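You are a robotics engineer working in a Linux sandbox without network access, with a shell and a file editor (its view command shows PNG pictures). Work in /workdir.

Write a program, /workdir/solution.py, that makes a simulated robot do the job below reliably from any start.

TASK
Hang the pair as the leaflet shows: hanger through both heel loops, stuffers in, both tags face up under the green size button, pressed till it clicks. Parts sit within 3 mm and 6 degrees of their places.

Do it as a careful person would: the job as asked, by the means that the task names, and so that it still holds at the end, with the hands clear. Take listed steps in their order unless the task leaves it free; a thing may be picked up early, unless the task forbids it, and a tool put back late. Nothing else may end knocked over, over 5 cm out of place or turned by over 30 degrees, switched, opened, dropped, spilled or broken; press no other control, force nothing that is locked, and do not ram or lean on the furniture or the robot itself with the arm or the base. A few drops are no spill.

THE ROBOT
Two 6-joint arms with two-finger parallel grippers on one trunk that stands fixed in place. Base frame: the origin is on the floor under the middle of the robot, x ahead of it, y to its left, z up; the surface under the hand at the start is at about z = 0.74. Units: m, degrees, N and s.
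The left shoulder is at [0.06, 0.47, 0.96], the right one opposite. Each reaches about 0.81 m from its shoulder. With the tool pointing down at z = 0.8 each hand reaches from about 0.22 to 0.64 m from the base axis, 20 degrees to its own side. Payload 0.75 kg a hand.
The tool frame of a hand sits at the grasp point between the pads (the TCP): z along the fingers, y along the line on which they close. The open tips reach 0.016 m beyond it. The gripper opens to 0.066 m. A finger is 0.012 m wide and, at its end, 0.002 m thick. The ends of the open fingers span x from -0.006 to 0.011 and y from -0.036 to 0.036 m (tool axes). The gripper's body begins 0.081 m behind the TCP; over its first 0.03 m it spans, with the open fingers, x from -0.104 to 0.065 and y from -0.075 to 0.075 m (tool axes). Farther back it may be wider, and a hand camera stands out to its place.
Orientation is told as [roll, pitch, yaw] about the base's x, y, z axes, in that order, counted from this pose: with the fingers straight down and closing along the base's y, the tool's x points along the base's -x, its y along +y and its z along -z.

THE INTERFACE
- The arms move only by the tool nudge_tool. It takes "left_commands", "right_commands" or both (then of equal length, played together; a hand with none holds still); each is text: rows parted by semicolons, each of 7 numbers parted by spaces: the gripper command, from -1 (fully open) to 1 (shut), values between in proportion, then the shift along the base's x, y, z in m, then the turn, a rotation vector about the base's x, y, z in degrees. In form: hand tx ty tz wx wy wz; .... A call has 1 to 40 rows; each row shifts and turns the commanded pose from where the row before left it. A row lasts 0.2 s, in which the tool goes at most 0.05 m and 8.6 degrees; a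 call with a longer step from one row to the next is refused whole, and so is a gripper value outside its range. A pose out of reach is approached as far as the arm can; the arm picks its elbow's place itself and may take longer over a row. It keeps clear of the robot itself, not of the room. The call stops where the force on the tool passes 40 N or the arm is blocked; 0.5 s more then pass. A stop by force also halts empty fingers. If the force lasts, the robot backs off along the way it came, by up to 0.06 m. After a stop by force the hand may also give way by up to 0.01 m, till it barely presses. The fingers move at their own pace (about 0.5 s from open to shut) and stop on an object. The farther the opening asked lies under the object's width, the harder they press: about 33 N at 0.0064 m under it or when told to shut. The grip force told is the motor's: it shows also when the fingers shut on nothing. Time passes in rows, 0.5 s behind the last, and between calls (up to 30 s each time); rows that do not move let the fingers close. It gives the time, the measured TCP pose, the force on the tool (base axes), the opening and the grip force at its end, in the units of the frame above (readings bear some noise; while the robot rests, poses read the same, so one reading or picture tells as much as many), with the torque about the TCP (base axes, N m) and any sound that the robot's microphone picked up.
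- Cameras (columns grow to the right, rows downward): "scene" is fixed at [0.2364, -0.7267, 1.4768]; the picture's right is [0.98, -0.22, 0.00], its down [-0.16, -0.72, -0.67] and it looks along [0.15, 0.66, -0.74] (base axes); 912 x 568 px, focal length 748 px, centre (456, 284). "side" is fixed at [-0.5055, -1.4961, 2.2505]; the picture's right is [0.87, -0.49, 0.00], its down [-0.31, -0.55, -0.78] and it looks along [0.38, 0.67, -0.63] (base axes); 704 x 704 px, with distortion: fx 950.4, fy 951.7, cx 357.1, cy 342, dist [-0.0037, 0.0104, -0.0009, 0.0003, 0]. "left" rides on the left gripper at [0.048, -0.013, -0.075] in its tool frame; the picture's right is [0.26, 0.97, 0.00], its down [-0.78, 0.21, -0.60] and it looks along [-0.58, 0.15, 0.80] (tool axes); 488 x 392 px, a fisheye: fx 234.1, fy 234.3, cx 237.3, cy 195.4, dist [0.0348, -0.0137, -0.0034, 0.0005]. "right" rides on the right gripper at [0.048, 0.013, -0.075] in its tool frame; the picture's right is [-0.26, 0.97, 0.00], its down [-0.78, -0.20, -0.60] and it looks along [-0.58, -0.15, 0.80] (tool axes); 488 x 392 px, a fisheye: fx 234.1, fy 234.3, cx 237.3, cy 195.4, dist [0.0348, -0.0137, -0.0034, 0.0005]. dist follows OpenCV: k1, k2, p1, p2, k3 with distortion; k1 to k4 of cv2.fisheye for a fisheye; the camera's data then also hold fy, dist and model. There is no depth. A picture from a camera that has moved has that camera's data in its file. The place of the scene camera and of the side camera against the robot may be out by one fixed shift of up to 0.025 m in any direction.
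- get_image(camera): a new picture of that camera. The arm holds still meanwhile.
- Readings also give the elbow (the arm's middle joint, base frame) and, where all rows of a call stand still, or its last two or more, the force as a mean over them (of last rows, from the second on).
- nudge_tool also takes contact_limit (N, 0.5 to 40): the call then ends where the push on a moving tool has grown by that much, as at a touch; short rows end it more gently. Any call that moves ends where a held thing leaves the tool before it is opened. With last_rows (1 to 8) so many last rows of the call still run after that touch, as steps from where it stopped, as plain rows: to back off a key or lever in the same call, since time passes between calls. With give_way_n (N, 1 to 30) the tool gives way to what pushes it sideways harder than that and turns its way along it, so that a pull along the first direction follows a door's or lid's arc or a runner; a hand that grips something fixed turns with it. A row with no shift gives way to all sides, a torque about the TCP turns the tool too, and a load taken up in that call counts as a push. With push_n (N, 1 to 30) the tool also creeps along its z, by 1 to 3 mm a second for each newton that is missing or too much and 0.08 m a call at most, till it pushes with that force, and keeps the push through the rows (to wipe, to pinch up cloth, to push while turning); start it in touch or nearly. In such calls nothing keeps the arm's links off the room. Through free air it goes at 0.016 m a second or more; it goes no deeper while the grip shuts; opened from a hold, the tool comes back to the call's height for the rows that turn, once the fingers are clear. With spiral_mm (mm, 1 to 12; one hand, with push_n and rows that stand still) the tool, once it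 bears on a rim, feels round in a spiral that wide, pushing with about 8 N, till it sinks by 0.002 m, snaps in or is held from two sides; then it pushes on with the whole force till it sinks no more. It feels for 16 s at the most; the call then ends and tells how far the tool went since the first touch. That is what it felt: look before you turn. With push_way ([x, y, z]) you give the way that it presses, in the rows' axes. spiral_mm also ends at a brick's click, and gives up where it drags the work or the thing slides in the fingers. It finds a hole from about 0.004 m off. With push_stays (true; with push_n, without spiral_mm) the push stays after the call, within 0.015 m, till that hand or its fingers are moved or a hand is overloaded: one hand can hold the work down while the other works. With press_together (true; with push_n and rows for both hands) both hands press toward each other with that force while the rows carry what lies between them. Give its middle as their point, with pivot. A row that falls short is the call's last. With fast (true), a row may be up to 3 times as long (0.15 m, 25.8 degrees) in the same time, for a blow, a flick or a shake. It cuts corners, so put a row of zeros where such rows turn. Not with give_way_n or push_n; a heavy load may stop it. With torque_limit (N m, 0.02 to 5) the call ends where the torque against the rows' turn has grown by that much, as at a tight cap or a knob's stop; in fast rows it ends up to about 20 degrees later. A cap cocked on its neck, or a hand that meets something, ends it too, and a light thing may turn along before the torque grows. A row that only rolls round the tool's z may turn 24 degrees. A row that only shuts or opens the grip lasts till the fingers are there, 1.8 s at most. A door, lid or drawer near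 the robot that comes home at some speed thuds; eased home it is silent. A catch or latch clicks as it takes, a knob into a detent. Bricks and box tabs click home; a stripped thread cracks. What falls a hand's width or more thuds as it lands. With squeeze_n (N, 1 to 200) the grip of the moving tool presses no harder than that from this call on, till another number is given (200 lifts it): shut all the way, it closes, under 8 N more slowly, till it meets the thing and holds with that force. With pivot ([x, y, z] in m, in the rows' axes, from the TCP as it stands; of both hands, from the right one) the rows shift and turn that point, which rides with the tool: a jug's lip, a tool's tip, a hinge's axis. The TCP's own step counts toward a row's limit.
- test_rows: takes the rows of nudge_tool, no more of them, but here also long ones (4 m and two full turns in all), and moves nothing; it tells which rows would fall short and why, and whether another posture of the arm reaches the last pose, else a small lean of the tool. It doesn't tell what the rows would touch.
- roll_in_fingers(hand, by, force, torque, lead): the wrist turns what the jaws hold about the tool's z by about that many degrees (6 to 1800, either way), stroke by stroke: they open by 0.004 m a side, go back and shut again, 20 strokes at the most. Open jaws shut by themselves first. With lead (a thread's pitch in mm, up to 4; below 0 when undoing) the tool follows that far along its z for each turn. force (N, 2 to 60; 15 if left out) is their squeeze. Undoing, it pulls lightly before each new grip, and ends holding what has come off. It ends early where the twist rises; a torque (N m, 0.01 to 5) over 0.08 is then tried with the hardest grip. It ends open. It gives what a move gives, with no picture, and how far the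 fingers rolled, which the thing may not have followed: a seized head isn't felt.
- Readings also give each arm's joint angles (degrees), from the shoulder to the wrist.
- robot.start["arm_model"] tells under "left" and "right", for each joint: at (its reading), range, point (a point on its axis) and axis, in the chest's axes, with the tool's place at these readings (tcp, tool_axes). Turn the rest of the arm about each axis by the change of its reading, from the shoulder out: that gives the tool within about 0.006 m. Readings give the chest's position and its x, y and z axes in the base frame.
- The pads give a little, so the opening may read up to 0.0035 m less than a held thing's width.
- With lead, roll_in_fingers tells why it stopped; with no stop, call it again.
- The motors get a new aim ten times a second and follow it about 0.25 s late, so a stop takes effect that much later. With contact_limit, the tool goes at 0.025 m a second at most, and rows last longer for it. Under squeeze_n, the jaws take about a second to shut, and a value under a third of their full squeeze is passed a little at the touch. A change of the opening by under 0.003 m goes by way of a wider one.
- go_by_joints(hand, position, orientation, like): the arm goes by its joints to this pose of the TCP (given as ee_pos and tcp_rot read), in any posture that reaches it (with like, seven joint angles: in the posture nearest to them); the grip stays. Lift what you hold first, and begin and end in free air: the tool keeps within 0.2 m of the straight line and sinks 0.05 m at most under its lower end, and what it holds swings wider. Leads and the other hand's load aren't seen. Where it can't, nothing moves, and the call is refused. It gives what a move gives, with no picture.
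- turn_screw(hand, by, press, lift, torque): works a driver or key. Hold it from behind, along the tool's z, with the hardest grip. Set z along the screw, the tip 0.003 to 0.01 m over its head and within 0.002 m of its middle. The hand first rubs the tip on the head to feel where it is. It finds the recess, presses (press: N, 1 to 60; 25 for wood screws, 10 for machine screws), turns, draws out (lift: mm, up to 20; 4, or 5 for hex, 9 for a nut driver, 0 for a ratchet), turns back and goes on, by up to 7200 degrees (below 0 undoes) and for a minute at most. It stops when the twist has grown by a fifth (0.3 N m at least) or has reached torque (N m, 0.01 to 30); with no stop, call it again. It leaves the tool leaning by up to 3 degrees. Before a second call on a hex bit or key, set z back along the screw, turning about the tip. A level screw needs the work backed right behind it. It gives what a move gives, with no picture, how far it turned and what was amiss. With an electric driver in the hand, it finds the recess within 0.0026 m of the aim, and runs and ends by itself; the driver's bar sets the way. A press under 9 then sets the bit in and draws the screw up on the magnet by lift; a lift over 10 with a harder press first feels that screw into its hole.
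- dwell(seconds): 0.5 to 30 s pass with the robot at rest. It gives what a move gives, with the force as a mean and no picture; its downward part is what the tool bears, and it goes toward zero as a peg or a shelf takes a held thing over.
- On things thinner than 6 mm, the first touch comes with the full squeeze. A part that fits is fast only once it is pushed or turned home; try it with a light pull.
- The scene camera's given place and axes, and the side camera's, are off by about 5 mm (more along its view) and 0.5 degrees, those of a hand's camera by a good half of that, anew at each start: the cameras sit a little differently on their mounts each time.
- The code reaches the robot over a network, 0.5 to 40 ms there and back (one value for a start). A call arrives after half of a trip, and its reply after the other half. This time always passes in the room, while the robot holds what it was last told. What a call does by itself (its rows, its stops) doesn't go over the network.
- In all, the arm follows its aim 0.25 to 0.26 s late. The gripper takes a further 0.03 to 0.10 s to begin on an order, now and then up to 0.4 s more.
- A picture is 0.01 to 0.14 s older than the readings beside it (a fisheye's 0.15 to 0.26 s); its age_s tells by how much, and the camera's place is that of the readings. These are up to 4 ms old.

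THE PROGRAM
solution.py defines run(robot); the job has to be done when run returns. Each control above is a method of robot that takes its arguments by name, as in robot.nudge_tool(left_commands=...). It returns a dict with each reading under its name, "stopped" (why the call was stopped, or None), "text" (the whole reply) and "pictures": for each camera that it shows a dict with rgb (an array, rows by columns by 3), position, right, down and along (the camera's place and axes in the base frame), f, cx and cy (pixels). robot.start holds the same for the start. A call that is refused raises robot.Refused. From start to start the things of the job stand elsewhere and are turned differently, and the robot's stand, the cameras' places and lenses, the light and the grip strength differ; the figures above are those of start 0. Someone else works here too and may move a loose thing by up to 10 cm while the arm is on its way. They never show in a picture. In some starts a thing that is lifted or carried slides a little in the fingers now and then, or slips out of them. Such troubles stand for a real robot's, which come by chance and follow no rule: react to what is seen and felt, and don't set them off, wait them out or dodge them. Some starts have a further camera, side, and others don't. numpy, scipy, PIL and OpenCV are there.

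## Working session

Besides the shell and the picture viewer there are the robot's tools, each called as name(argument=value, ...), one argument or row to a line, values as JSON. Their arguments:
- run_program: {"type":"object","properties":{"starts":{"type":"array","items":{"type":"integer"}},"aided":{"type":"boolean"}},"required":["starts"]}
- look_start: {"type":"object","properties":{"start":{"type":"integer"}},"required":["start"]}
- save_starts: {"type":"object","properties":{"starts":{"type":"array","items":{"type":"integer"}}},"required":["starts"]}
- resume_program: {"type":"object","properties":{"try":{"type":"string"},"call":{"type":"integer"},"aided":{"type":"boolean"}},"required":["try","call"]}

Start 0 reads:
clock: 0.0
left_ee_pos: [0.3343, 0.1179, 0.985]
left_tcp_rot: [0.7, 0.4, -0.1]
left_contact_force: [0.0, 0.8, -0.7]
left_moment: [-0.09, 0.03, 0.01]
left_finger_gap: 0.0661
left_gripper_force: 0.0
left_joint angles: [52.1, 18.5, 0.0, 79.3, -0.1, 83.0, 52.0]
left_elbow: [0.1531, 0.3488, 1.2254]
right_ee_pos: [0.2686, -0.1099, 1.0719]
right_tcp_rot: [-0.5, 0.3, 0.0]
right_contact_force: [-0.4, -0.1, -1.2]
right_moment: [0.03, -0.04, -0.06]
right_finger_gap: 0.0659
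right_gripper_force: 0.1
right_joint angles: [59.9, 11.8, 0.0, 72.4, 0.0, 96.4, 59.9]
right_elbow: [0.1222, -0.3689, 1.2381]
chest position: [-0.0, -0.0002, 0.9601]
chest axes: [[1.0, 0.0, 0.0], [0.0, 1.0, 0.0], [0.0, 0.0, 1.0]]
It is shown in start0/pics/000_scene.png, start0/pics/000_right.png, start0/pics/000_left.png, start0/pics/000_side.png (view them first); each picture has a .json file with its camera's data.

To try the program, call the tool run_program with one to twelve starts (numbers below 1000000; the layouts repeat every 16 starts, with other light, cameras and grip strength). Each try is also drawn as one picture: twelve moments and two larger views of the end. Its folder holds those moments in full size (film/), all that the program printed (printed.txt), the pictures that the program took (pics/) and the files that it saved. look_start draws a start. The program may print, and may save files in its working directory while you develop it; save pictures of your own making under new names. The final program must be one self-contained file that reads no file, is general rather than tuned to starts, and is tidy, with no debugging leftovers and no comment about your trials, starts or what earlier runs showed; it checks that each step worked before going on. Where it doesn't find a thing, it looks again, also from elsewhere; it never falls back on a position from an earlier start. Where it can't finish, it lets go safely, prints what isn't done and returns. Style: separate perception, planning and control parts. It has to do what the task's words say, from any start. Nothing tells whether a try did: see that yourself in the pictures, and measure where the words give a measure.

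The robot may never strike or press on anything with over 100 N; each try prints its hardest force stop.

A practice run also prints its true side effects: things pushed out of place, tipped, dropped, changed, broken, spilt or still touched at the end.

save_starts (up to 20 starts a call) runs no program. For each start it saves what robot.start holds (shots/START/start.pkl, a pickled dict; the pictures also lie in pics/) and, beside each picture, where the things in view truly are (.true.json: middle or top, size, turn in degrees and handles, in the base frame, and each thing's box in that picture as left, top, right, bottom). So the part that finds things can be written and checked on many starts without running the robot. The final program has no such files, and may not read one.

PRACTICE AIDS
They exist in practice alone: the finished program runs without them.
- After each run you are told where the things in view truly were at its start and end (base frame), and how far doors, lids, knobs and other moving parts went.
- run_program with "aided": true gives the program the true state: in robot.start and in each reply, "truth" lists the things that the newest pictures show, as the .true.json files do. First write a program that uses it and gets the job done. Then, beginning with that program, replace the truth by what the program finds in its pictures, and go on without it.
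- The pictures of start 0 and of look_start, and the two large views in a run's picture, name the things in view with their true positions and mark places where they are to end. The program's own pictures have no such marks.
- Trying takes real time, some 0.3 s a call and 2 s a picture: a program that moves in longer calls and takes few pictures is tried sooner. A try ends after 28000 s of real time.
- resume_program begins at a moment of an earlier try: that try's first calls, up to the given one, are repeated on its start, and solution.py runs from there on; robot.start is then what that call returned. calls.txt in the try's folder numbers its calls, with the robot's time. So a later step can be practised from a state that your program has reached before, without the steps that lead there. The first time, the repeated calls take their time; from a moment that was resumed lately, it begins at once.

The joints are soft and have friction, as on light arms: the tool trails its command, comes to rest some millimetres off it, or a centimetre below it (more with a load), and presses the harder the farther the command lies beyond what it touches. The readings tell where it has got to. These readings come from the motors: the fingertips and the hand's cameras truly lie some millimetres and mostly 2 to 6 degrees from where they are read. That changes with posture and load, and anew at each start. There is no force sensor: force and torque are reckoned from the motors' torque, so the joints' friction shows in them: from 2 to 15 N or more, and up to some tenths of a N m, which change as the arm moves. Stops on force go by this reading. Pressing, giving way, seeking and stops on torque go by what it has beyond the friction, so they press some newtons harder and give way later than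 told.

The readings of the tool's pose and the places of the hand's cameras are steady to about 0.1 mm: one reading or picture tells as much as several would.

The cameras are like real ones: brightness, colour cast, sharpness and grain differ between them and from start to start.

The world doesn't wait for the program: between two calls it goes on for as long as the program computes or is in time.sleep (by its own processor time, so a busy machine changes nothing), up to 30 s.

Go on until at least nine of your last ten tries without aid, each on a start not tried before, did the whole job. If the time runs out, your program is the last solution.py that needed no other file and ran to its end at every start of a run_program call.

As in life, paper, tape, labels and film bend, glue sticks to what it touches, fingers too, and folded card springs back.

```bash
cd /workdir; ls -laR . | head -50; cat start0/pics/*.json; nproc; free -g; python3 -c "import cv2, scipy, numpy; print(cv2.__version__, scipy.__version__, numpy.__version__)"; pip list 2>/dev/null
```

```text
.:
total 16
drwxr-xr-x  4 agent agent 4096 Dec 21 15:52 .
drwxr-xr-x 22 root  root  4096 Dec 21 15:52 ..
drwxr-xr-x  2 agent agent 4096 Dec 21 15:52 pics
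drwxr-xr-x  3 agent agent 4096 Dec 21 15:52 start0

./pics:
total 8
drwxr-xr-x 2 agent agent 4096 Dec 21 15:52 .
drwxr-xr-x 4 agent agent 4096 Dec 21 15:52 ..

./start0:
total 12
drwxr-xr-x 3 agent agent 4096 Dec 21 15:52 .
drwxr-xr-x 4 agent agent 4096 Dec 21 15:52 ..
drwxr-xr-x 2 agent agent 4096 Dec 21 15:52 pics

./start0/pics:
total 1812
drwxr-xr-x 2 agent agent   4096 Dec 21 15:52 .
drwxr-xr-x 3 agent agent   4096 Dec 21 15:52 ..
-rw-r--r-- 1 agent agent    273 Jan  1  1970 000_left.json
-rw-r--r-- 1 agent agent 280424 Jan  1  1970 000_left.png
-rw-r--r-- 1 agent agent    277 Jan  1  1970 000_right.json
-rw-r--r-- 1 agent agent 262619 Jan  1  1970 000_right.png
-rw-r--r-- 1 agent agent    199 Jan  1  1970 000_scene.json
-rw-r--r-- 1 agent agent 685994 Jan  1  1970 000_scene.png
-rw-r--r-- 1 agent agent    279 Jan  1  1970 000_side.json
-rw-r--r-- 1 agent agent 590038 Jan  1  1970 000_side.png
{"position": [0.2862, 0.1052, 1.0597], "right": [-0.2544, 0.967, 0.013], "down": [0.7795, 0.1971, 0.5946], "along": [0.5724, 0.1613, -0.8039], "f": 234.1, "cx": 237.3, "cy": 195.4, "fy": 234.3, "dist": [0.0348, -0.0137, -0.0034, 0.0005], "model": "fisheye", "age_s": 0.253}{"position": [0.221, -0.0964, 1.1477], "right": [0.2549, 0.9669, -0.0094], "down": [0.7782, -0.1993, 0.5956], "along": [0.5741, -0.1591, -0.8033], "f": 234.1, "cx": 237.3, "cy": 195.4, "fy": 234.3, "dist": [0.0348, -0.0137, -0.0034, 0.0005], "model": "fisheye", "age_s": 0.217}{"position": [0.2364, -0.7267, 1.4768], "right": [0.9755, -0.2198, 0.0], "down": [-0.1627, -0.7222, -0.6723], "along": [0.1478, 0.6558, -0.7403], "f": 747.7, "cx": 456.0, "cy": 284.0, "age_s": 0.092}{"position": [-0.5055, -1.4961, 2.2505], "right": [0.8702, -0.4926, 0.0], "down": [-0.3112, -0.5498, -0.7752], "along": [0.3819, 0.6746, -0.6318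], "f": 950.4, "cx": 357.1, "cy": 342.0, "fy": 951.7, "dist": [-0.0037, 0.0104, -0.0009, 0.0003, 0], "model": "radial", "age_s": 0.048}2
               total        used        free      shared  buff/cache   available
Mem:               3           0           3           0           0           3
Swap:              0           0           0
4.12.0 1.16.1 2.3.5
```

View /workdir/start0/pics/000_scene.png

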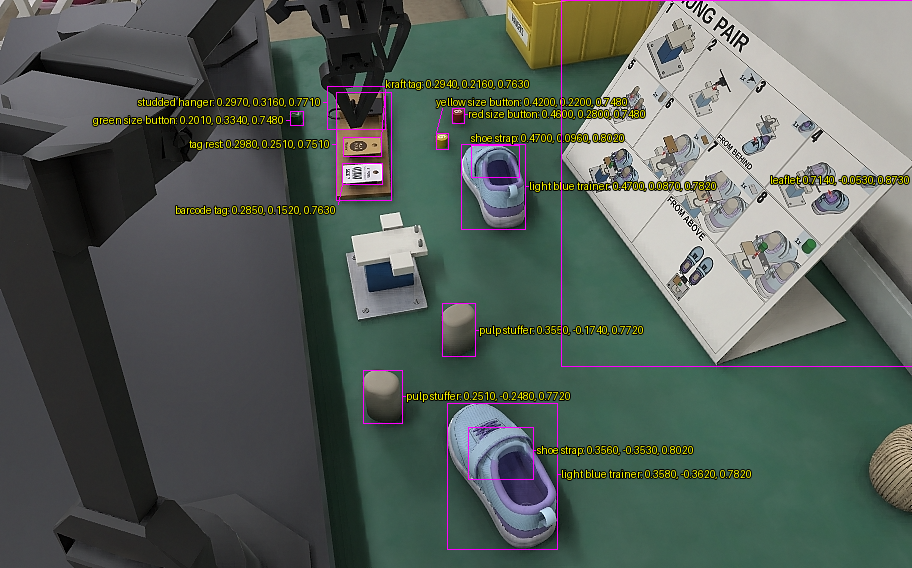

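View /workdir/start0/pics/000_right.png

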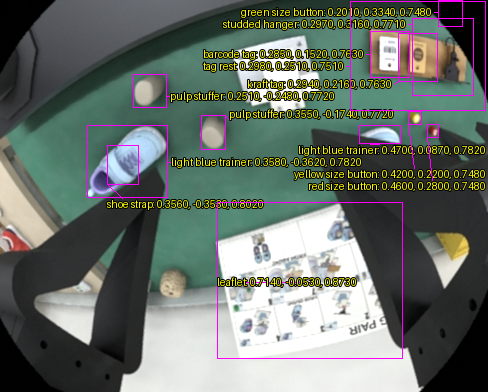

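View /workdir/start0/pics/000_left.png

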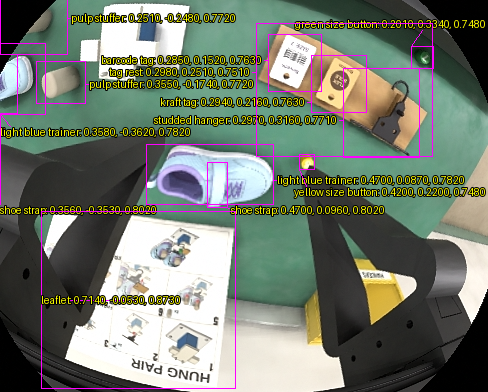

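View /workdir/start0/pics/000_side.png

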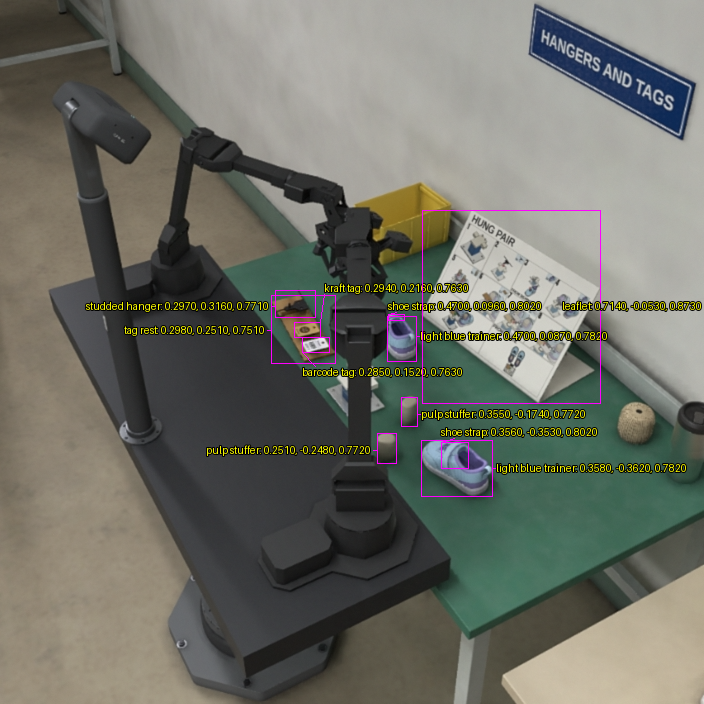

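save_starts(
  starts=[0,1,2,3,4,5,6,7,8,9,10,11,12,13,14,15],
)

```text
shots/0: start.pkl, pics/000_scene.true.json, pics/000_right.true.json, pics/000_left.true.json, pics/000_side.true.json
shots/1: start.pkl, pics/000_scene.true.json, pics/000_right.true.json, pics/000_left.true.json, pics/000_side.true.json
shots/2: start.pkl, pics/000_scene.true.json, pics/000_right.true.json, pics/000_left.true.json, pics/000_side.true.json
shots/3: start.pkl, pics/000_scene.true.json, pics/000_right.true.json, pics/000_left.true.json, pics/000_side.true.json
shots/4: start.pkl, pics/000_scene.true.json, pics/000_right.true.json, pics/000_left.true.json, pics/000_side.true.json
shots/5: start.pkl, pics/000_scene.true.json, pics/000_right.true.json, pics/000_left.true.json, pics/000_side.true.json
shots/6: start.pkl, pics/000_scene.true.json, pics/000_right.true.json, pics/000_left.true.json, pics/000_side.true.json
shots/7: start.pkl, pics/000_scene.true.json, pics/000_right.true.json, pics/000_left.true.json, pics/000_side.true.json
shots/8: start.pkl, pics/000_scene.true.json, pics/000_right.true.json, pics/000_left.true.json, pics/000_side.true.json
shots/9: start.pkl, pics/000_scene.true.json, pics/000_right.true.json, pics/000_left.true.json, pics/000_side.true.json
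shots/10: start.pkl, pics/000_scene.true.json, pics/000_right.true.json, pics/000_left.true.json, pics/000_side.true.json
shots/11: start.pkl, pics/000_scene.true.json, pics/000_right.true.json, pics/000_left.true.json, pics/000_side.true.json
shots/12: start.pkl, pics/000_scene.true.json, pics/000_right.true.json, pics/000_left.true.json, pics/000_side.true.json
shots/13: start.pkl, pics/000_scene.true.json, pics/000_right.true.json, pics/000_left.true.json, pics/000_side.true.json
shots/14: start.pkl, pics/000_scene.true.json, pics/000_right.true.json, pics/000_left.true.json, pics/000_side.true.json
shots/15: start.pkl, pics/000_scene.true.json, pics/000_right.true.json, pics/000_left.true.json, pics/000_side.true.json
```

```bash
cd /workdir; ls shots/0 shots/0/pics; cat shots/0/pics/000_scene.true.json; echo; python3 -c "
import pickle
d=pickle.load(open('shots/0/start.pkl','rb'))
for k,v in d.items():
    if k=='pictures':
        for c,p in v.items(): print(c,{a:(b.shape if a=='rgb' else b) for a,b in p.items()})
    else: print(k,v)
"
```

```text
shots/0:
pics
start.pkl

shots/0/pics:
000_left.json
000_left.png
000_left.true.json
000_right.json
000_right.png
000_right.true.json
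000_scene.json
000_scene.png
000_scene.true.json
000_side.json
000_side.png
000_side.true.json
{"time_s": 0.0, "things": [{"name": "studded hanger", "centre": [0.297, 0.316, 0.771], "size": [0.124, 0.092, 0.019], "yaw": -97.0, "tilt": 0, "foot_top_z": [0.761, 0.78], "box": [327, 86, 385, 129]}, {"name": "kraft tag", "centre": [0.294, 0.216, 0.763], "size": [0.04, 0.058, 0.001], "yaw": -97.0, "tilt": 0, "foot_top_z": [0.762, 0.763], "box": [343, 137, 381, 156]}, {"name": "barcode tag", "centre": [0.285, 0.152, 0.763], "size": [0.04, 0.058, 0.001], "yaw": -97.0, "tilt": 0, "foot_top_z": [0.762, 0.763], "box": [342, 163, 382, 184]}, {"name": "light blue trainer", "centre": [0.358, -0.362, 0.782], "size": [0.072, 0.181, 0.083], "yaw": 13.0, "tilt": 0, "foot_top_z": [0.74, 0.823], "box": [447, 403, 557, 549]}, {"name": "pulp stuffer", "centre": [0.355, -0.174, 0.772], "size": [0.031, 0.04, 0.064], "yaw": 108.0, "tilt": 0, "foot_top_z": [0.74, 0.804], "box": [442, 303, 475, 356]}, {"name": "light blue trainer", "centre": [0.47, 0.087, 0.782], "size": [0.072, 0.181, 0.083], "yaw": 1.0, "tilt": 0, "foot_top_z": [0.74, 0.823], "box": [461, 144, 525, 229]}, {"name": "pulp stuffer", "centre": [0.251, -0.248, 0.772], "size": [0.031, 0.04, 0.064], "yaw": -116.0, "tilt": 0, "foot_top_z": [0.74, 0.804], "box": [363, 370, 402, 423]}, {"name": "green size button", "centre": [0.201, 0.334, 0.748], "size": [0.019, 0.019, 0.016], "yaw": -103.0, "tilt": 0, "foot_top_z": [0.74, 0.756], "box": [290, 111, 303, 125]}, {"name": "shoe strap", "centre": [0.47, 0.096, 0.802], "handles": [[0.502, 0.093, 0.784]], "moves": "turns", "axis": [0.01, -1.0, 0.0], "pivot": [0.439, 0.091, 0.78], "now": -0.0, "shut_open": [0.0, 110.0], "box": [471, 145, 519, 177]}, {"name": "yellow size button", "centre": [0.42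, 0.22, 0.748], "size": [0.019, 0.019, 0.016], "yaw": -90.0, "tilt": 0, "foot_top_z": [0.74, 0.756], "box": [436, 133, 448, 149]}, {"name": "tag rest", "centre": [0.298, 0.251, 0.751], "size": [0.26, 0.08, 0.022], "yaw": -97.0, "tilt": 0, "foot_top_z": [0.74, 0.762], "box": [336, 92, 391, 200]}, {"name": "red size button", "centre": [0.46, 0.28, 0.748], "size": [0.019, 0.019, 0.016], "yaw": -90.0, "tilt": 0, "foot_top_z": [0.74, 0.756], "box": [452, 108, 464, 123]}, {"name": "shoe strap", "centre": [0.356, -0.353, 0.802], "handles": [[0.325, -0.363, 0.784]], "moves": "turns", "axis": [-0.22, 0.97, 0.0], "pivot": [0.387, -0.35, 0.78], "now": -0.0, "shut_open": [0.0, 110.0], "box": [468, 427, 533, 479]}, {"name": "leaflet", "centre": [0.714, -0.053, 0.873], "size": [0.42, 0.193, 0.265], "yaw": -82.0, "tilt": 0, "foot_top_z": [0.74, 1.005], "box": [561, 0, 912, 366]}]}
stopped None
text clock: 0.0
left_ee_pos: [0.3343, 0.1179, 0.985]
left_tcp_rot: [0.7, 0.4, -0.1]
left_contact_force: [0.0, 0.8, -0.7]
left_moment: [-0.09, 0.03, 0.01]
left_finger_gap: 0.0661
left_gripper_force: 0.0
left_joint angles: [52.1, 18.5, 0.0, 79.3, -0.1, 83.0, 52.0]
left_elbow: [0.1531, 0.3488, 1.2254]
right_ee_pos: [0.2686, -0.1099, 1.0719]
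right_tcp_rot: [-0.5, 0.3, 0.0]
right_contact_force: [-0.4, -0.1, -1.2]
right_moment: [0.03, -0.04, -0.06]
right_finger_gap: 0.0659
right_gripper_force: 0.1
right_joint angles: [59.9, 11.8, 0.0, 72.4, 0.0, 96.4, 59.9]
right_elbow: [0.1222, -0.3689, 1.2381]
chest position: [-0.0, -0.0002, 0.9601]
chest axes: [[1.0, 0.0, 0.0], [0.0, 1.0, 0.0], [0.0, 0.0, 1.0]]
clock 0.0
left_ee_pos [0.3343, 0.1179, 0.985]
left_tcp_rot [0.7, 0.4, -0.1]
left_contact_force [0.0, 0.8, -0.7]
left_moment [-0.09, 0.03, 0.01]
left_finger_gap 0.0661
left_gripper_force 0.0
left_joint angles [52.1, 18.5, 0.0, 79.3, -0.1, 83.0, 52.0]
left_elbow [0.1531, 0.3488, 1.2254]
right_ee_pos [0.2686, -0.1099, 1.0719]
right_tcp_rot [-0.5, 0.3, 0.0]
right_contact_force [-0.4, -0.1, -1.2]
right_moment [0.03, -0.04, -0.06]
right_finger_gap 0.0659
right_gripper_force 0.1
right_joint angles [59.9, 11.8, 0.0, 72.4, 0.0, 96.4, 59.9]
right_elbow [0.1222, -0.3689, 1.2381]
chest position [-0.0, -0.0002, 0.9601]
chest axes [[1.0, 0.0, 0.0], [0.0, 1.0, 0.0], [0.0, 0.0, 1.0]]
scene {'position': array([ 0.2364, -0.7267,  1.4768]), 'right': array([ 0.9755, -0.2198,  0.    ]), 'down': array([-0.1627, -0.7222, -0.6723]), 'along': array([ 0.1478,  0.6558, -0.7403]), 'f': 747.7, 'cx': 456.0, 'cy': 284.0, 'age_s': 0.092, 'rgb': (568, 912, 3)}
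right {'position': array([ 0.221 , -0.0964,  1.1477]), 'right': array([ 0.2549,  0.9669, -0.0094]), 'down': array([ 0.7782, -0.1993,  0.5956]), 'along': array([ 0.5741, -0.1591, -0.8033]), 'f': 234.1, 'cx': 237.3, 'cy': 195.4, 'fy': 234.3, 'dist': array([ 0.0348, -0.0137, -0.0034,  0.0005]), 'model': 'fisheye', 'age_s': 0.217, 'rgb': (392, 488, 3)}
left {'position': array([0.2862, 0.1052, 1.0597]), 'right': array([-0.2544,  0.967 ,  0.013 ]), 'down': array([0.7795, 0.1971, 0.5946]), 'along': array([ 0.5724,  0.1613, -0.8039]), 'f': 234.1, 'cx': 237.3, 'cy': 195.4, 'fy': 234.3, 'dist': array([ 0.0348, -0.0137, -0.0034,  0.0005]), 'model': 'fisheye', 'age_s': 0.253, 'rgb': (392, 488, 3)}
side {'position': array([-0.5055, -1.4961,  2.2505]), 'right': array([ 0.8702, -0.4926,  0.    ]), 'down': array([-0.3112, -0.5498, -0.7752]), 'along': array([ 0.3819,  0.6746, -0.6318]), 'f': 950.4, 'cx': 357.1, 'cy': 342.0, 'fy': 951.7, 'dist': array([-0.0037,  0.0104, -0.0009,  0.0003,  0.    ]), 'model': 'radial', 'age_s': 0.048, 'rgb': (704, 704, 3)}
arm_model {'left': {'at': [52.14, 18.52, 0.0, 79.28, -0.08, 82.96, 52.01], 'range': [[-175.0, 175.0], [-104.0, 70.0], [0.0, 0.0], [2.0, 178.0], [-175.0, 175.0], [-105.0, 126.0], [-175.0, 175.0]], 'point': [[0.06, 0.47, -0.048], [0.06, 0.47, 0.0], [0.06, 0.47, 0.0], [0.1531, 0.3502, 0.2656], [0.2748, 0.1938, 0.2384], [0.3356, 0.1155, 0.2248], [0.3348, 0.1167, 0.1201]], 'axis': [[0.0, 0.0, -1.0], [0.7895, 0.6138, 0.0], [0.0, 0.0, 0.0], [0.7895, 0.6138, 0.0], [-0.6081, 0.7822, 0.1357], [0.7896, 0.6136, 0.0015], [0.007, -0.0114, 0.9999]], 'slides': [False, False, False, False, False, False, False], 'tcp': [0.3343, 0.1178, 0.0251], 'tool_axes': [[-1.0, 0.0016, 0.0062], [0.0017, 0.9999, 0.0113], [-0.0062, 0.0114, -0.9999]]}, 'right': {'at': [59.94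, 11.81, 0.0, 72.41, 0.0, 96.38, 59.86], 'range': [[-175.0, 175.0], [-104.0, 70.0], [0.0, 0.0], [2.0, 178.0], [-175.0, 175.0], [-105.0, 126.0], [-175.0, 175.0]], 'point': [[0.06, -0.47, -0.0481], [0.06, -0.47, 0.0], [0.06, -0.47, 0.0], [0.12, -0.3664, 0.2815], [0.2196, -0.1942, 0.3016], [0.2694, -0.108, 0.3116], [0.2689, -0.109, 0.2069]], 'axis': [[0.0, 0.0, 1.0], [-0.8655, 0.5008, 0.0], [0.0, 0.0, 0.0], [-0.8655, 0.5008, 0.0], [0.4983, 0.8612, 0.1006], [-0.8655, 0.5008, -0.0001], [-0.0052, -0.0092, -0.9999]], 'slides': [False, False, False, False, False, False, False], 'tcp': [0.2685, -0.1099, 0.1119], 'tool_axes': [[-1.0, -0.0007, 0.0045], [-0.0007, 1.0, -0.0092], [-0.0044, -0.0092, -0.9999]]}}
```

```bash
cd /workdir; mkdir -p v; python3 -c "
import cv2, numpy as np
for g in range(4):
    ims=[cv2.imread(f'shots/{i}/pics/000_scene.png') for i in range(4*g,4*g+4)]
    print([i.shape for i in ims])
    ims=[cv2.resize(i,(912,568)) for i in ims]
    cv2.imwrite(f'v/sc{g}.png',np.vstack([np.hstack(ims[:2]),np.hstack(ims[2:])]))
"
python3 -c "
import json,pickle
for i in range(16):
    d=pickle.load(open(f'shots/{i}/start.pkl','rb'))
    print('==',i,list(d['pictures']), d['left_ee_pos'],d['right_ee_pos'],d['chest position'], d['pictures']['scene']['position'],d['pictures']['scene']['f'],d['pictures']['scene'].get('model'),d['pictures']['left']['f'],d['pictures']['left']['rgb'].shape)
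    seen={}
    for c in d['pictures']:
        for t in json.load(open(f'shots/{i}/pics/000_{c}.true.json'))['things']:
            seen[(t['name'],tuple(t['centre']))]=t
    for k in sorted(seen):
        t=seen[k]
        if 'strap' in k[0]: continue
        print('   ',t['name'],t['centre'],t.get('size'),t.get('yaw'))
" > v/layouts.txt; head -75 v/layouts.txt; grep == v/layouts.txt
```

```text
[(568, 912, 3), (568, 912, 3), (568, 912, 3), (568, 912, 3)]
[(568, 912, 3), (568, 912, 3), (568, 912, 3), (568, 912, 3)]
[(568, 912, 3), (568, 912, 3), (568, 912, 3), (568, 912, 3)]
[(568, 912, 3), (568, 912, 3), (568, 912, 3), (568, 912, 3)]
== 0 ['scene', 'right', 'left', 'side'] [0.3343, 0.1179, 0.985] [0.2686, -0.1099, 1.0719] [-0.0, -0.0002, 0.9601] [ 0.2364 -0.7267  1.4768] 747.7 None 234.1 (392, 488, 3)
    barcode tag [0.285, 0.152, 0.763] [0.04, 0.058, 0.001] -97.0
    green size button [0.201, 0.334, 0.748] [0.019, 0.019, 0.016] -103.0
    kraft tag [0.294, 0.216, 0.763] [0.04, 0.058, 0.001] -97.0
    leaflet [0.714, -0.053, 0.873] [0.42, 0.193, 0.265] -82.0
    light blue trainer [0.358, -0.362, 0.782] [0.072, 0.181, 0.083] 13.0
    light blue trainer [0.47, 0.087, 0.782] [0.072, 0.181, 0.083] 1.0
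    pulp stuffer [0.251, -0.248, 0.772] [0.031, 0.04, 0.064] -116.0
    pulp stuffer [0.355, -0.174, 0.772] [0.031, 0.04, 0.064] 108.0
    red size button [0.46, 0.28, 0.748] [0.019, 0.019, 0.016] -90.0
    studded hanger [0.297, 0.316, 0.771] [0.124, 0.092, 0.019] -97.0
    tag rest [0.298, 0.251, 0.751] [0.26, 0.08, 0.022] -97.0
    yellow size button [0.42, 0.22, 0.748] [0.019, 0.019, 0.016] -90.0
== 1 ['scene', 'right', 'left', 'side'] [0.3221, 0.1476, 1.013] [0.3571, -0.2176, 1.0119] [-0.0002, 0.0001, 0.96] [ 0.8109 -0.4521  1.6256] 578.1 None 234.1 (392, 488, 3)
    barcode tag [0.388, 0.132, 0.763] [0.04, 0.058, 0.001] -81.0
    green size button [0.263, 0.268, 0.748] [0.019, 0.019, 0.016] 163.0
    kraft tag [0.377, 0.196, 0.763] [0.04, 0.058, 0.001] -81.0
    leaflet [0.721, 0.06, 0.873] [0.42, 0.193, 0.265] -74.0
    light blue trainer [0.401, -0.258, 0.782] [0.072, 0.181, 0.083] -164.0
    light blue trainer [0.434, -0.474, 0.782] [0.072, 0.181, 0.083] -94.0
    pulp stuffer [0.261, -0.169, 0.772] [0.031, 0.04, 0.064] 27.0
    pulp stuffer [0.601, -0.306, 0.772] [0.031, 0.04, 0.064] 46.0
    red size button [0.51, 0.28, 0.748] [0.019, 0.019, 0.016] -90.0
    studded hanger [0.352, 0.294, 0.771] [0.124, 0.092, 0.019] -81.0
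    tag rest [0.372, 0.231, 0.751] [0.26, 0.08, 0.022] -81.0
    yellow size button [0.47, 0.22, 0.748] [0.019, 0.019, 0.016] -90.0
== 2 ['scene', 'right', 'left', 'side'] [0.381, 0.1729, 0.9857] [0.3314, -0.1224, 0.9851] [-0.0, 0.0001, 0.9601] [ 0.2329 -0.8178  1.4035] 752.8 None 234.1 (392, 488, 3)
    barcode tag [0.422, 0.14, 0.763] [0.04, 0.058, 0.001] -97.0
    green size button [0.499, 0.032, 0.748] [0.019, 0.019, 0.016] 81.0
    kraft tag [0.43, 0.204, 0.763] [0.04, 0.058, 0.001] -97.0
    light blue trainer [0.566, -0.257, 0.782] [0.072, 0.181, 0.083] -44.0
    light blue trainer [0.657, -0.428, 0.782] [0.072, 0.181, 0.083] 103.0
    pulp stuffer [0.424, -0.307, 0.772] [0.031, 0.04, 0.064] 38.0
    pulp stuffer [0.429, 0.046, 0.772] [0.031, 0.04, 0.064] 36.0
    red size button [0.66, 0.23, 0.748] [0.019, 0.019, 0.016] -90.0
    studded hanger [0.434, 0.305, 0.771] [0.124, 0.092, 0.019] -97.0
    tag rest [0.435, 0.239, 0.751] [0.26, 0.08, 0.022] -97.0
    yellow size button [0.62, 0.17, 0.748] [0.019, 0.019, 0.016] -90.0
== 3 ['scene', 'right', 'left', 'side'] [0.3535, 0.0181, 0.9826] [0.346, -0.2837, 1.0977] [0.0, -0.0001, 0.9599] [ 0.1729 -0.7824  1.5359] 668.7 None 234.1 (392, 488, 3)
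    barcode tag [0.323, -0.032, 0.763] [0.04, 0.058, 0.001] -76.0
    green size button [0.513, 0.097, 0.748] [0.019, 0.019, 0.016] -137.0
    kraft tag [0.307, 0.031, 0.763] [0.04, 0.058, 0.001] -76.0
    light blue trainer [0.317, -0.45, 0.782] [0.072, 0.181, 0.083] 141.0
    light blue trainer [0.444, -0.236, 0.782] [0.072, 0.181, 0.083] -170.0
    pulp stuffer [0.258, -0.247, 0.772] [0.031, 0.04, 0.064] -166.0
    pulp stuffer [0.627, -0.23, 0.772] [0.031, 0.04, 0.064] -171.0
    red size button [0.51, 0.18, 0.748] [0.019, 0.019, 0.016] -90.0
    studded hanger [0.274, 0.126, 0.771] [0.124, 0.092, 0.019] -76.0
    tag rest [0.299, 0.065, 0.751] [0.26, 0.08, 0.022] -76.0
    yellow size button [0.47, 0.12, 0.748] [0.019, 0.019, 0.016] -90.0
== 4 ['scene', 'right', 'left', 'side'] [0.3455, 0.0784, 0.9834] [0.3144, -0.1637, 1.0583] [-0.0001, 0.0001, 0.9599] [ 0.2097 -0.9926  1.3995] 623.0 None 234.1 (392, 488, 3)
    barcode tag [0.33, 0.067, 0.763] [0.04, 0.058, 0.001] -76.0
    green size button [0.253, -0.252, 0.748] [0.019, 0.019, 0.016] 40.0
    kraft tag [0.314, 0.13, 0.763] [0.04, 0.058, 0.001] -76.0
    light blue trainer [0.34, -0.564, 0.782] [0.072, 0.181, 0.083] 165.0
    light blue trainer [0.498, -0.072, 0.782] [0.072, 0.181, 0.083] -119.0
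    pulp stuffer [0.262, -0.032, 0.772] [0.031, 0.04, 0.064] -166.0
    pulp stuffer [0.42, -0.301, 0.772] [0.031, 0.04, 0.064] 109.0
    red size button [0.51, 0.18, 0.748] [0.019, 0.019, 0.016] -90.0
    studded hanger [0.282, 0.225, 0.771] [0.124, 0.092, 0.019] -76.0
    tag rest [0.306, 0.164, 0.751] [0.26, 0.08, 0.022] -76.0
    yellow size button [0.47, 0.12, 0.748] [0.019, 0.019, 0.016] -90.0
== 5 ['scene', 'right', 'left', 'side'] [0.4157, 0.2369, 1.0102] [0.3265, -0.1381, 1.0497] [-0.0001, 0.0001, 0.96] [ 0.3497 -0.6251  1.45  ] 712.0 None 234.1 (392, 488, 3)
    barcode tag [0.395, 0.183, 0.763] [0.04, 0.058, 0.001] -97.0
    green size button [0.506, -0.124, 0.748] [0.019, 0.019, 0.016] -66.0
    kraft tag [0.403, 0.247, 0.763] [0.04, 0.058, 0.001] -97.0
    light blue trainer [0.515, -0.291, 0.782] [0.072, 0.181, 0.083] 85.0
    light blue trainer [0.656, 0.035, 0.782] [0.072, 0.181, 0.083] -61.0
    pulp stuffer [0.439, -0.129, 0.772] [0.031, 0.04, 0.064] 74.0
    pulp stuffer [0.445, -0.192, 0.772] [0.031, 0.04, 0.064] -86.0
    red size button [0.61, 0.33, 0.748] [0.019, 0.019, 0.016] -90.0
    studded hanger [0.407, 0.347, 0.771] [0.124, 0.092, 0.019] -97.0
    tag rest [0.408, 0.282, 0.751] [0.26, 0.08, 0.022] -97.0
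    yellow size button [0.57, 0.27, 0.748] [0.019, 0.019, 0.016] -90.0
== 6 ['scene', 'right', 'left', 'side'] [0.2741, 0.0955, 1.0661] [0.329, -0.1304, 1.0458] [-0.0, -0.0001, 0.9599] [-0.4995 -1.053   2.036 ] 780.3 None 234.1 (392, 488, 3)
== 0 ['scene', 'right', 'left', 'side'] [0.3343, 0.1179, 0.985] [0.2686, -0.1099, 1.0719] [-0.0, -0.0002, 0.9601] [ 0.2364 -0.7267  1.4768] 747.7 None 234.1 (392, 488, 3)
== 1 ['scene', 'right', 'left', 'side'] [0.3221, 0.1476, 1.013] [0.3571, -0.2176, 1.0119] [-0.0002, 0.0001, 0.96] [ 0.8109 -0.4521  1.6256] 578.1 None 234.1 (392, 488, 3)
== 2 ['scene', 'right', 'left', 'side'] [0.381, 0.1729, 0.9857] [0.3314, -0.1224, 0.9851] [-0.0, 0.0001, 0.9601] [ 0.2329 -0.8178  1.4035] 752.8 None 234.1 (392, 488, 3)
== 3 ['scene', 'right', 'left', 'side'] [0.3535, 0.0181, 0.9826] [0.346, -0.2837, 1.0977] [0.0, -0.0001, 0.9599] [ 0.1729 -0.7824  1.5359] 668.7 None 234.1 (392, 488, 3)
== 4 ['scene', 'right', 'left', 'side'] [0.3455, 0.0784, 0.9834] [0.3144, -0.1637, 1.0583] [-0.0001, 0.0001, 0.9599] [ 0.2097 -0.9926  1.3995] 623.0 None 234.1 (392, 488, 3)
== 5 ['scene', 'right', 'left', 'side'] [0.4157, 0.2369, 1.0102] [0.3265, -0.1381, 1.0497] [-0.0001, 0.0001, 0.96] [ 0.3497 -0.6251  1.45  ] 712.0 None 234.1 (392, 488, 3)
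== 6 ['scene', 'right', 'left', 'side'] [0.2741, 0.0955, 1.0661] [0.329, -0.1304, 1.0458] [-0.0, -0.0001, 0.9599] [-0.4995 -1.053   2.036 ] 780.3 None 234.1 (392, 488, 3)
== 7 ['scene', 'right', 'left', 'side'] [0.3801, 0.3409, 1.0473] [0.352, -0.0335, 0.9838] [0.0001, 0.0001, 0.96] [0.7245 0.711  1.5234] 674.1 None 234.1 (392, 488, 3)
== 8 ['scene', 'right', 'left', 'side'] [0.3386, 0.1031, 0.984] [0.3188, -0.1541, 1.0667] [0.0001, 0.0001, 0.96] [-0.1341 -0.7471  1.396 ] 774.8 None 234.1 (392, 488, 3)
== 9 ['scene', 'right', 'left', 'side'] [0.3434, 0.0857, 0.9841] [0.3226, -0.1461, 1.0296] [0.0, 0.0, 0.9601] [ 0.8398 -0.4526  1.6406] 541.0 None 234.1 (392, 488, 3)
== 10 ['scene', 'right', 'left', 'side'] [0.3166, 0.1595, 1.0683] [0.3161, -0.16, 1.0668] [0.0, -0.0, 0.9599] [0.8632 0.4523 1.5673] 698.5 None 234.1 (392, 488, 3)
== 11 ['scene', 'right', 'left', 'side'] [0.2692, 0.1087, 1.0667] [0.3374, -0.1077, 1.0185] [-0.0002, -0.0001, 0.9599] [0.1186 0.6755 1.3562] 698.7 None 234.1 (392, 488, 3)
== 12 ['scene', 'right', 'left', 'side'] [0.3403, 0.0979, 0.9853] [0.3161, -0.1602, 1.0882] [-0.0001, -0.0002, 0.9599] [ 0.2423 -0.8298  1.5512] 670.8 None 234.1 (392, 488, 3)
== 13 ['scene', 'right', 'left', 'side'] [0.3516, 0.0406, 0.9835] [0.3651, -0.3285, 1.0342] [0.0001, -0.0001, 0.96] [-0.1248 -0.7264  1.8624] 780.3 None 234.1 (392, 488, 3)
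== 14 ['scene', 'right', 'left', 'side'] [0.3471, 0.0704, 1.0196] [0.3484, -0.2321, 1.0886] [-0.0, -0.0001, 0.96] [ 0.0368 -0.8284  1.4247] 780.3 None 234.1 (392, 488, 3)
== 15 ['scene', 'right', 'left', 'side'] [0.3137, 0.164, 1.0856] [0.2762, -0.0884, 1.065] [-0.0002, 0.0, 0.9599] [ 0.2327 -0.8292  1.409 ] 655.8 None 234.1 (392, 488, 3)
```

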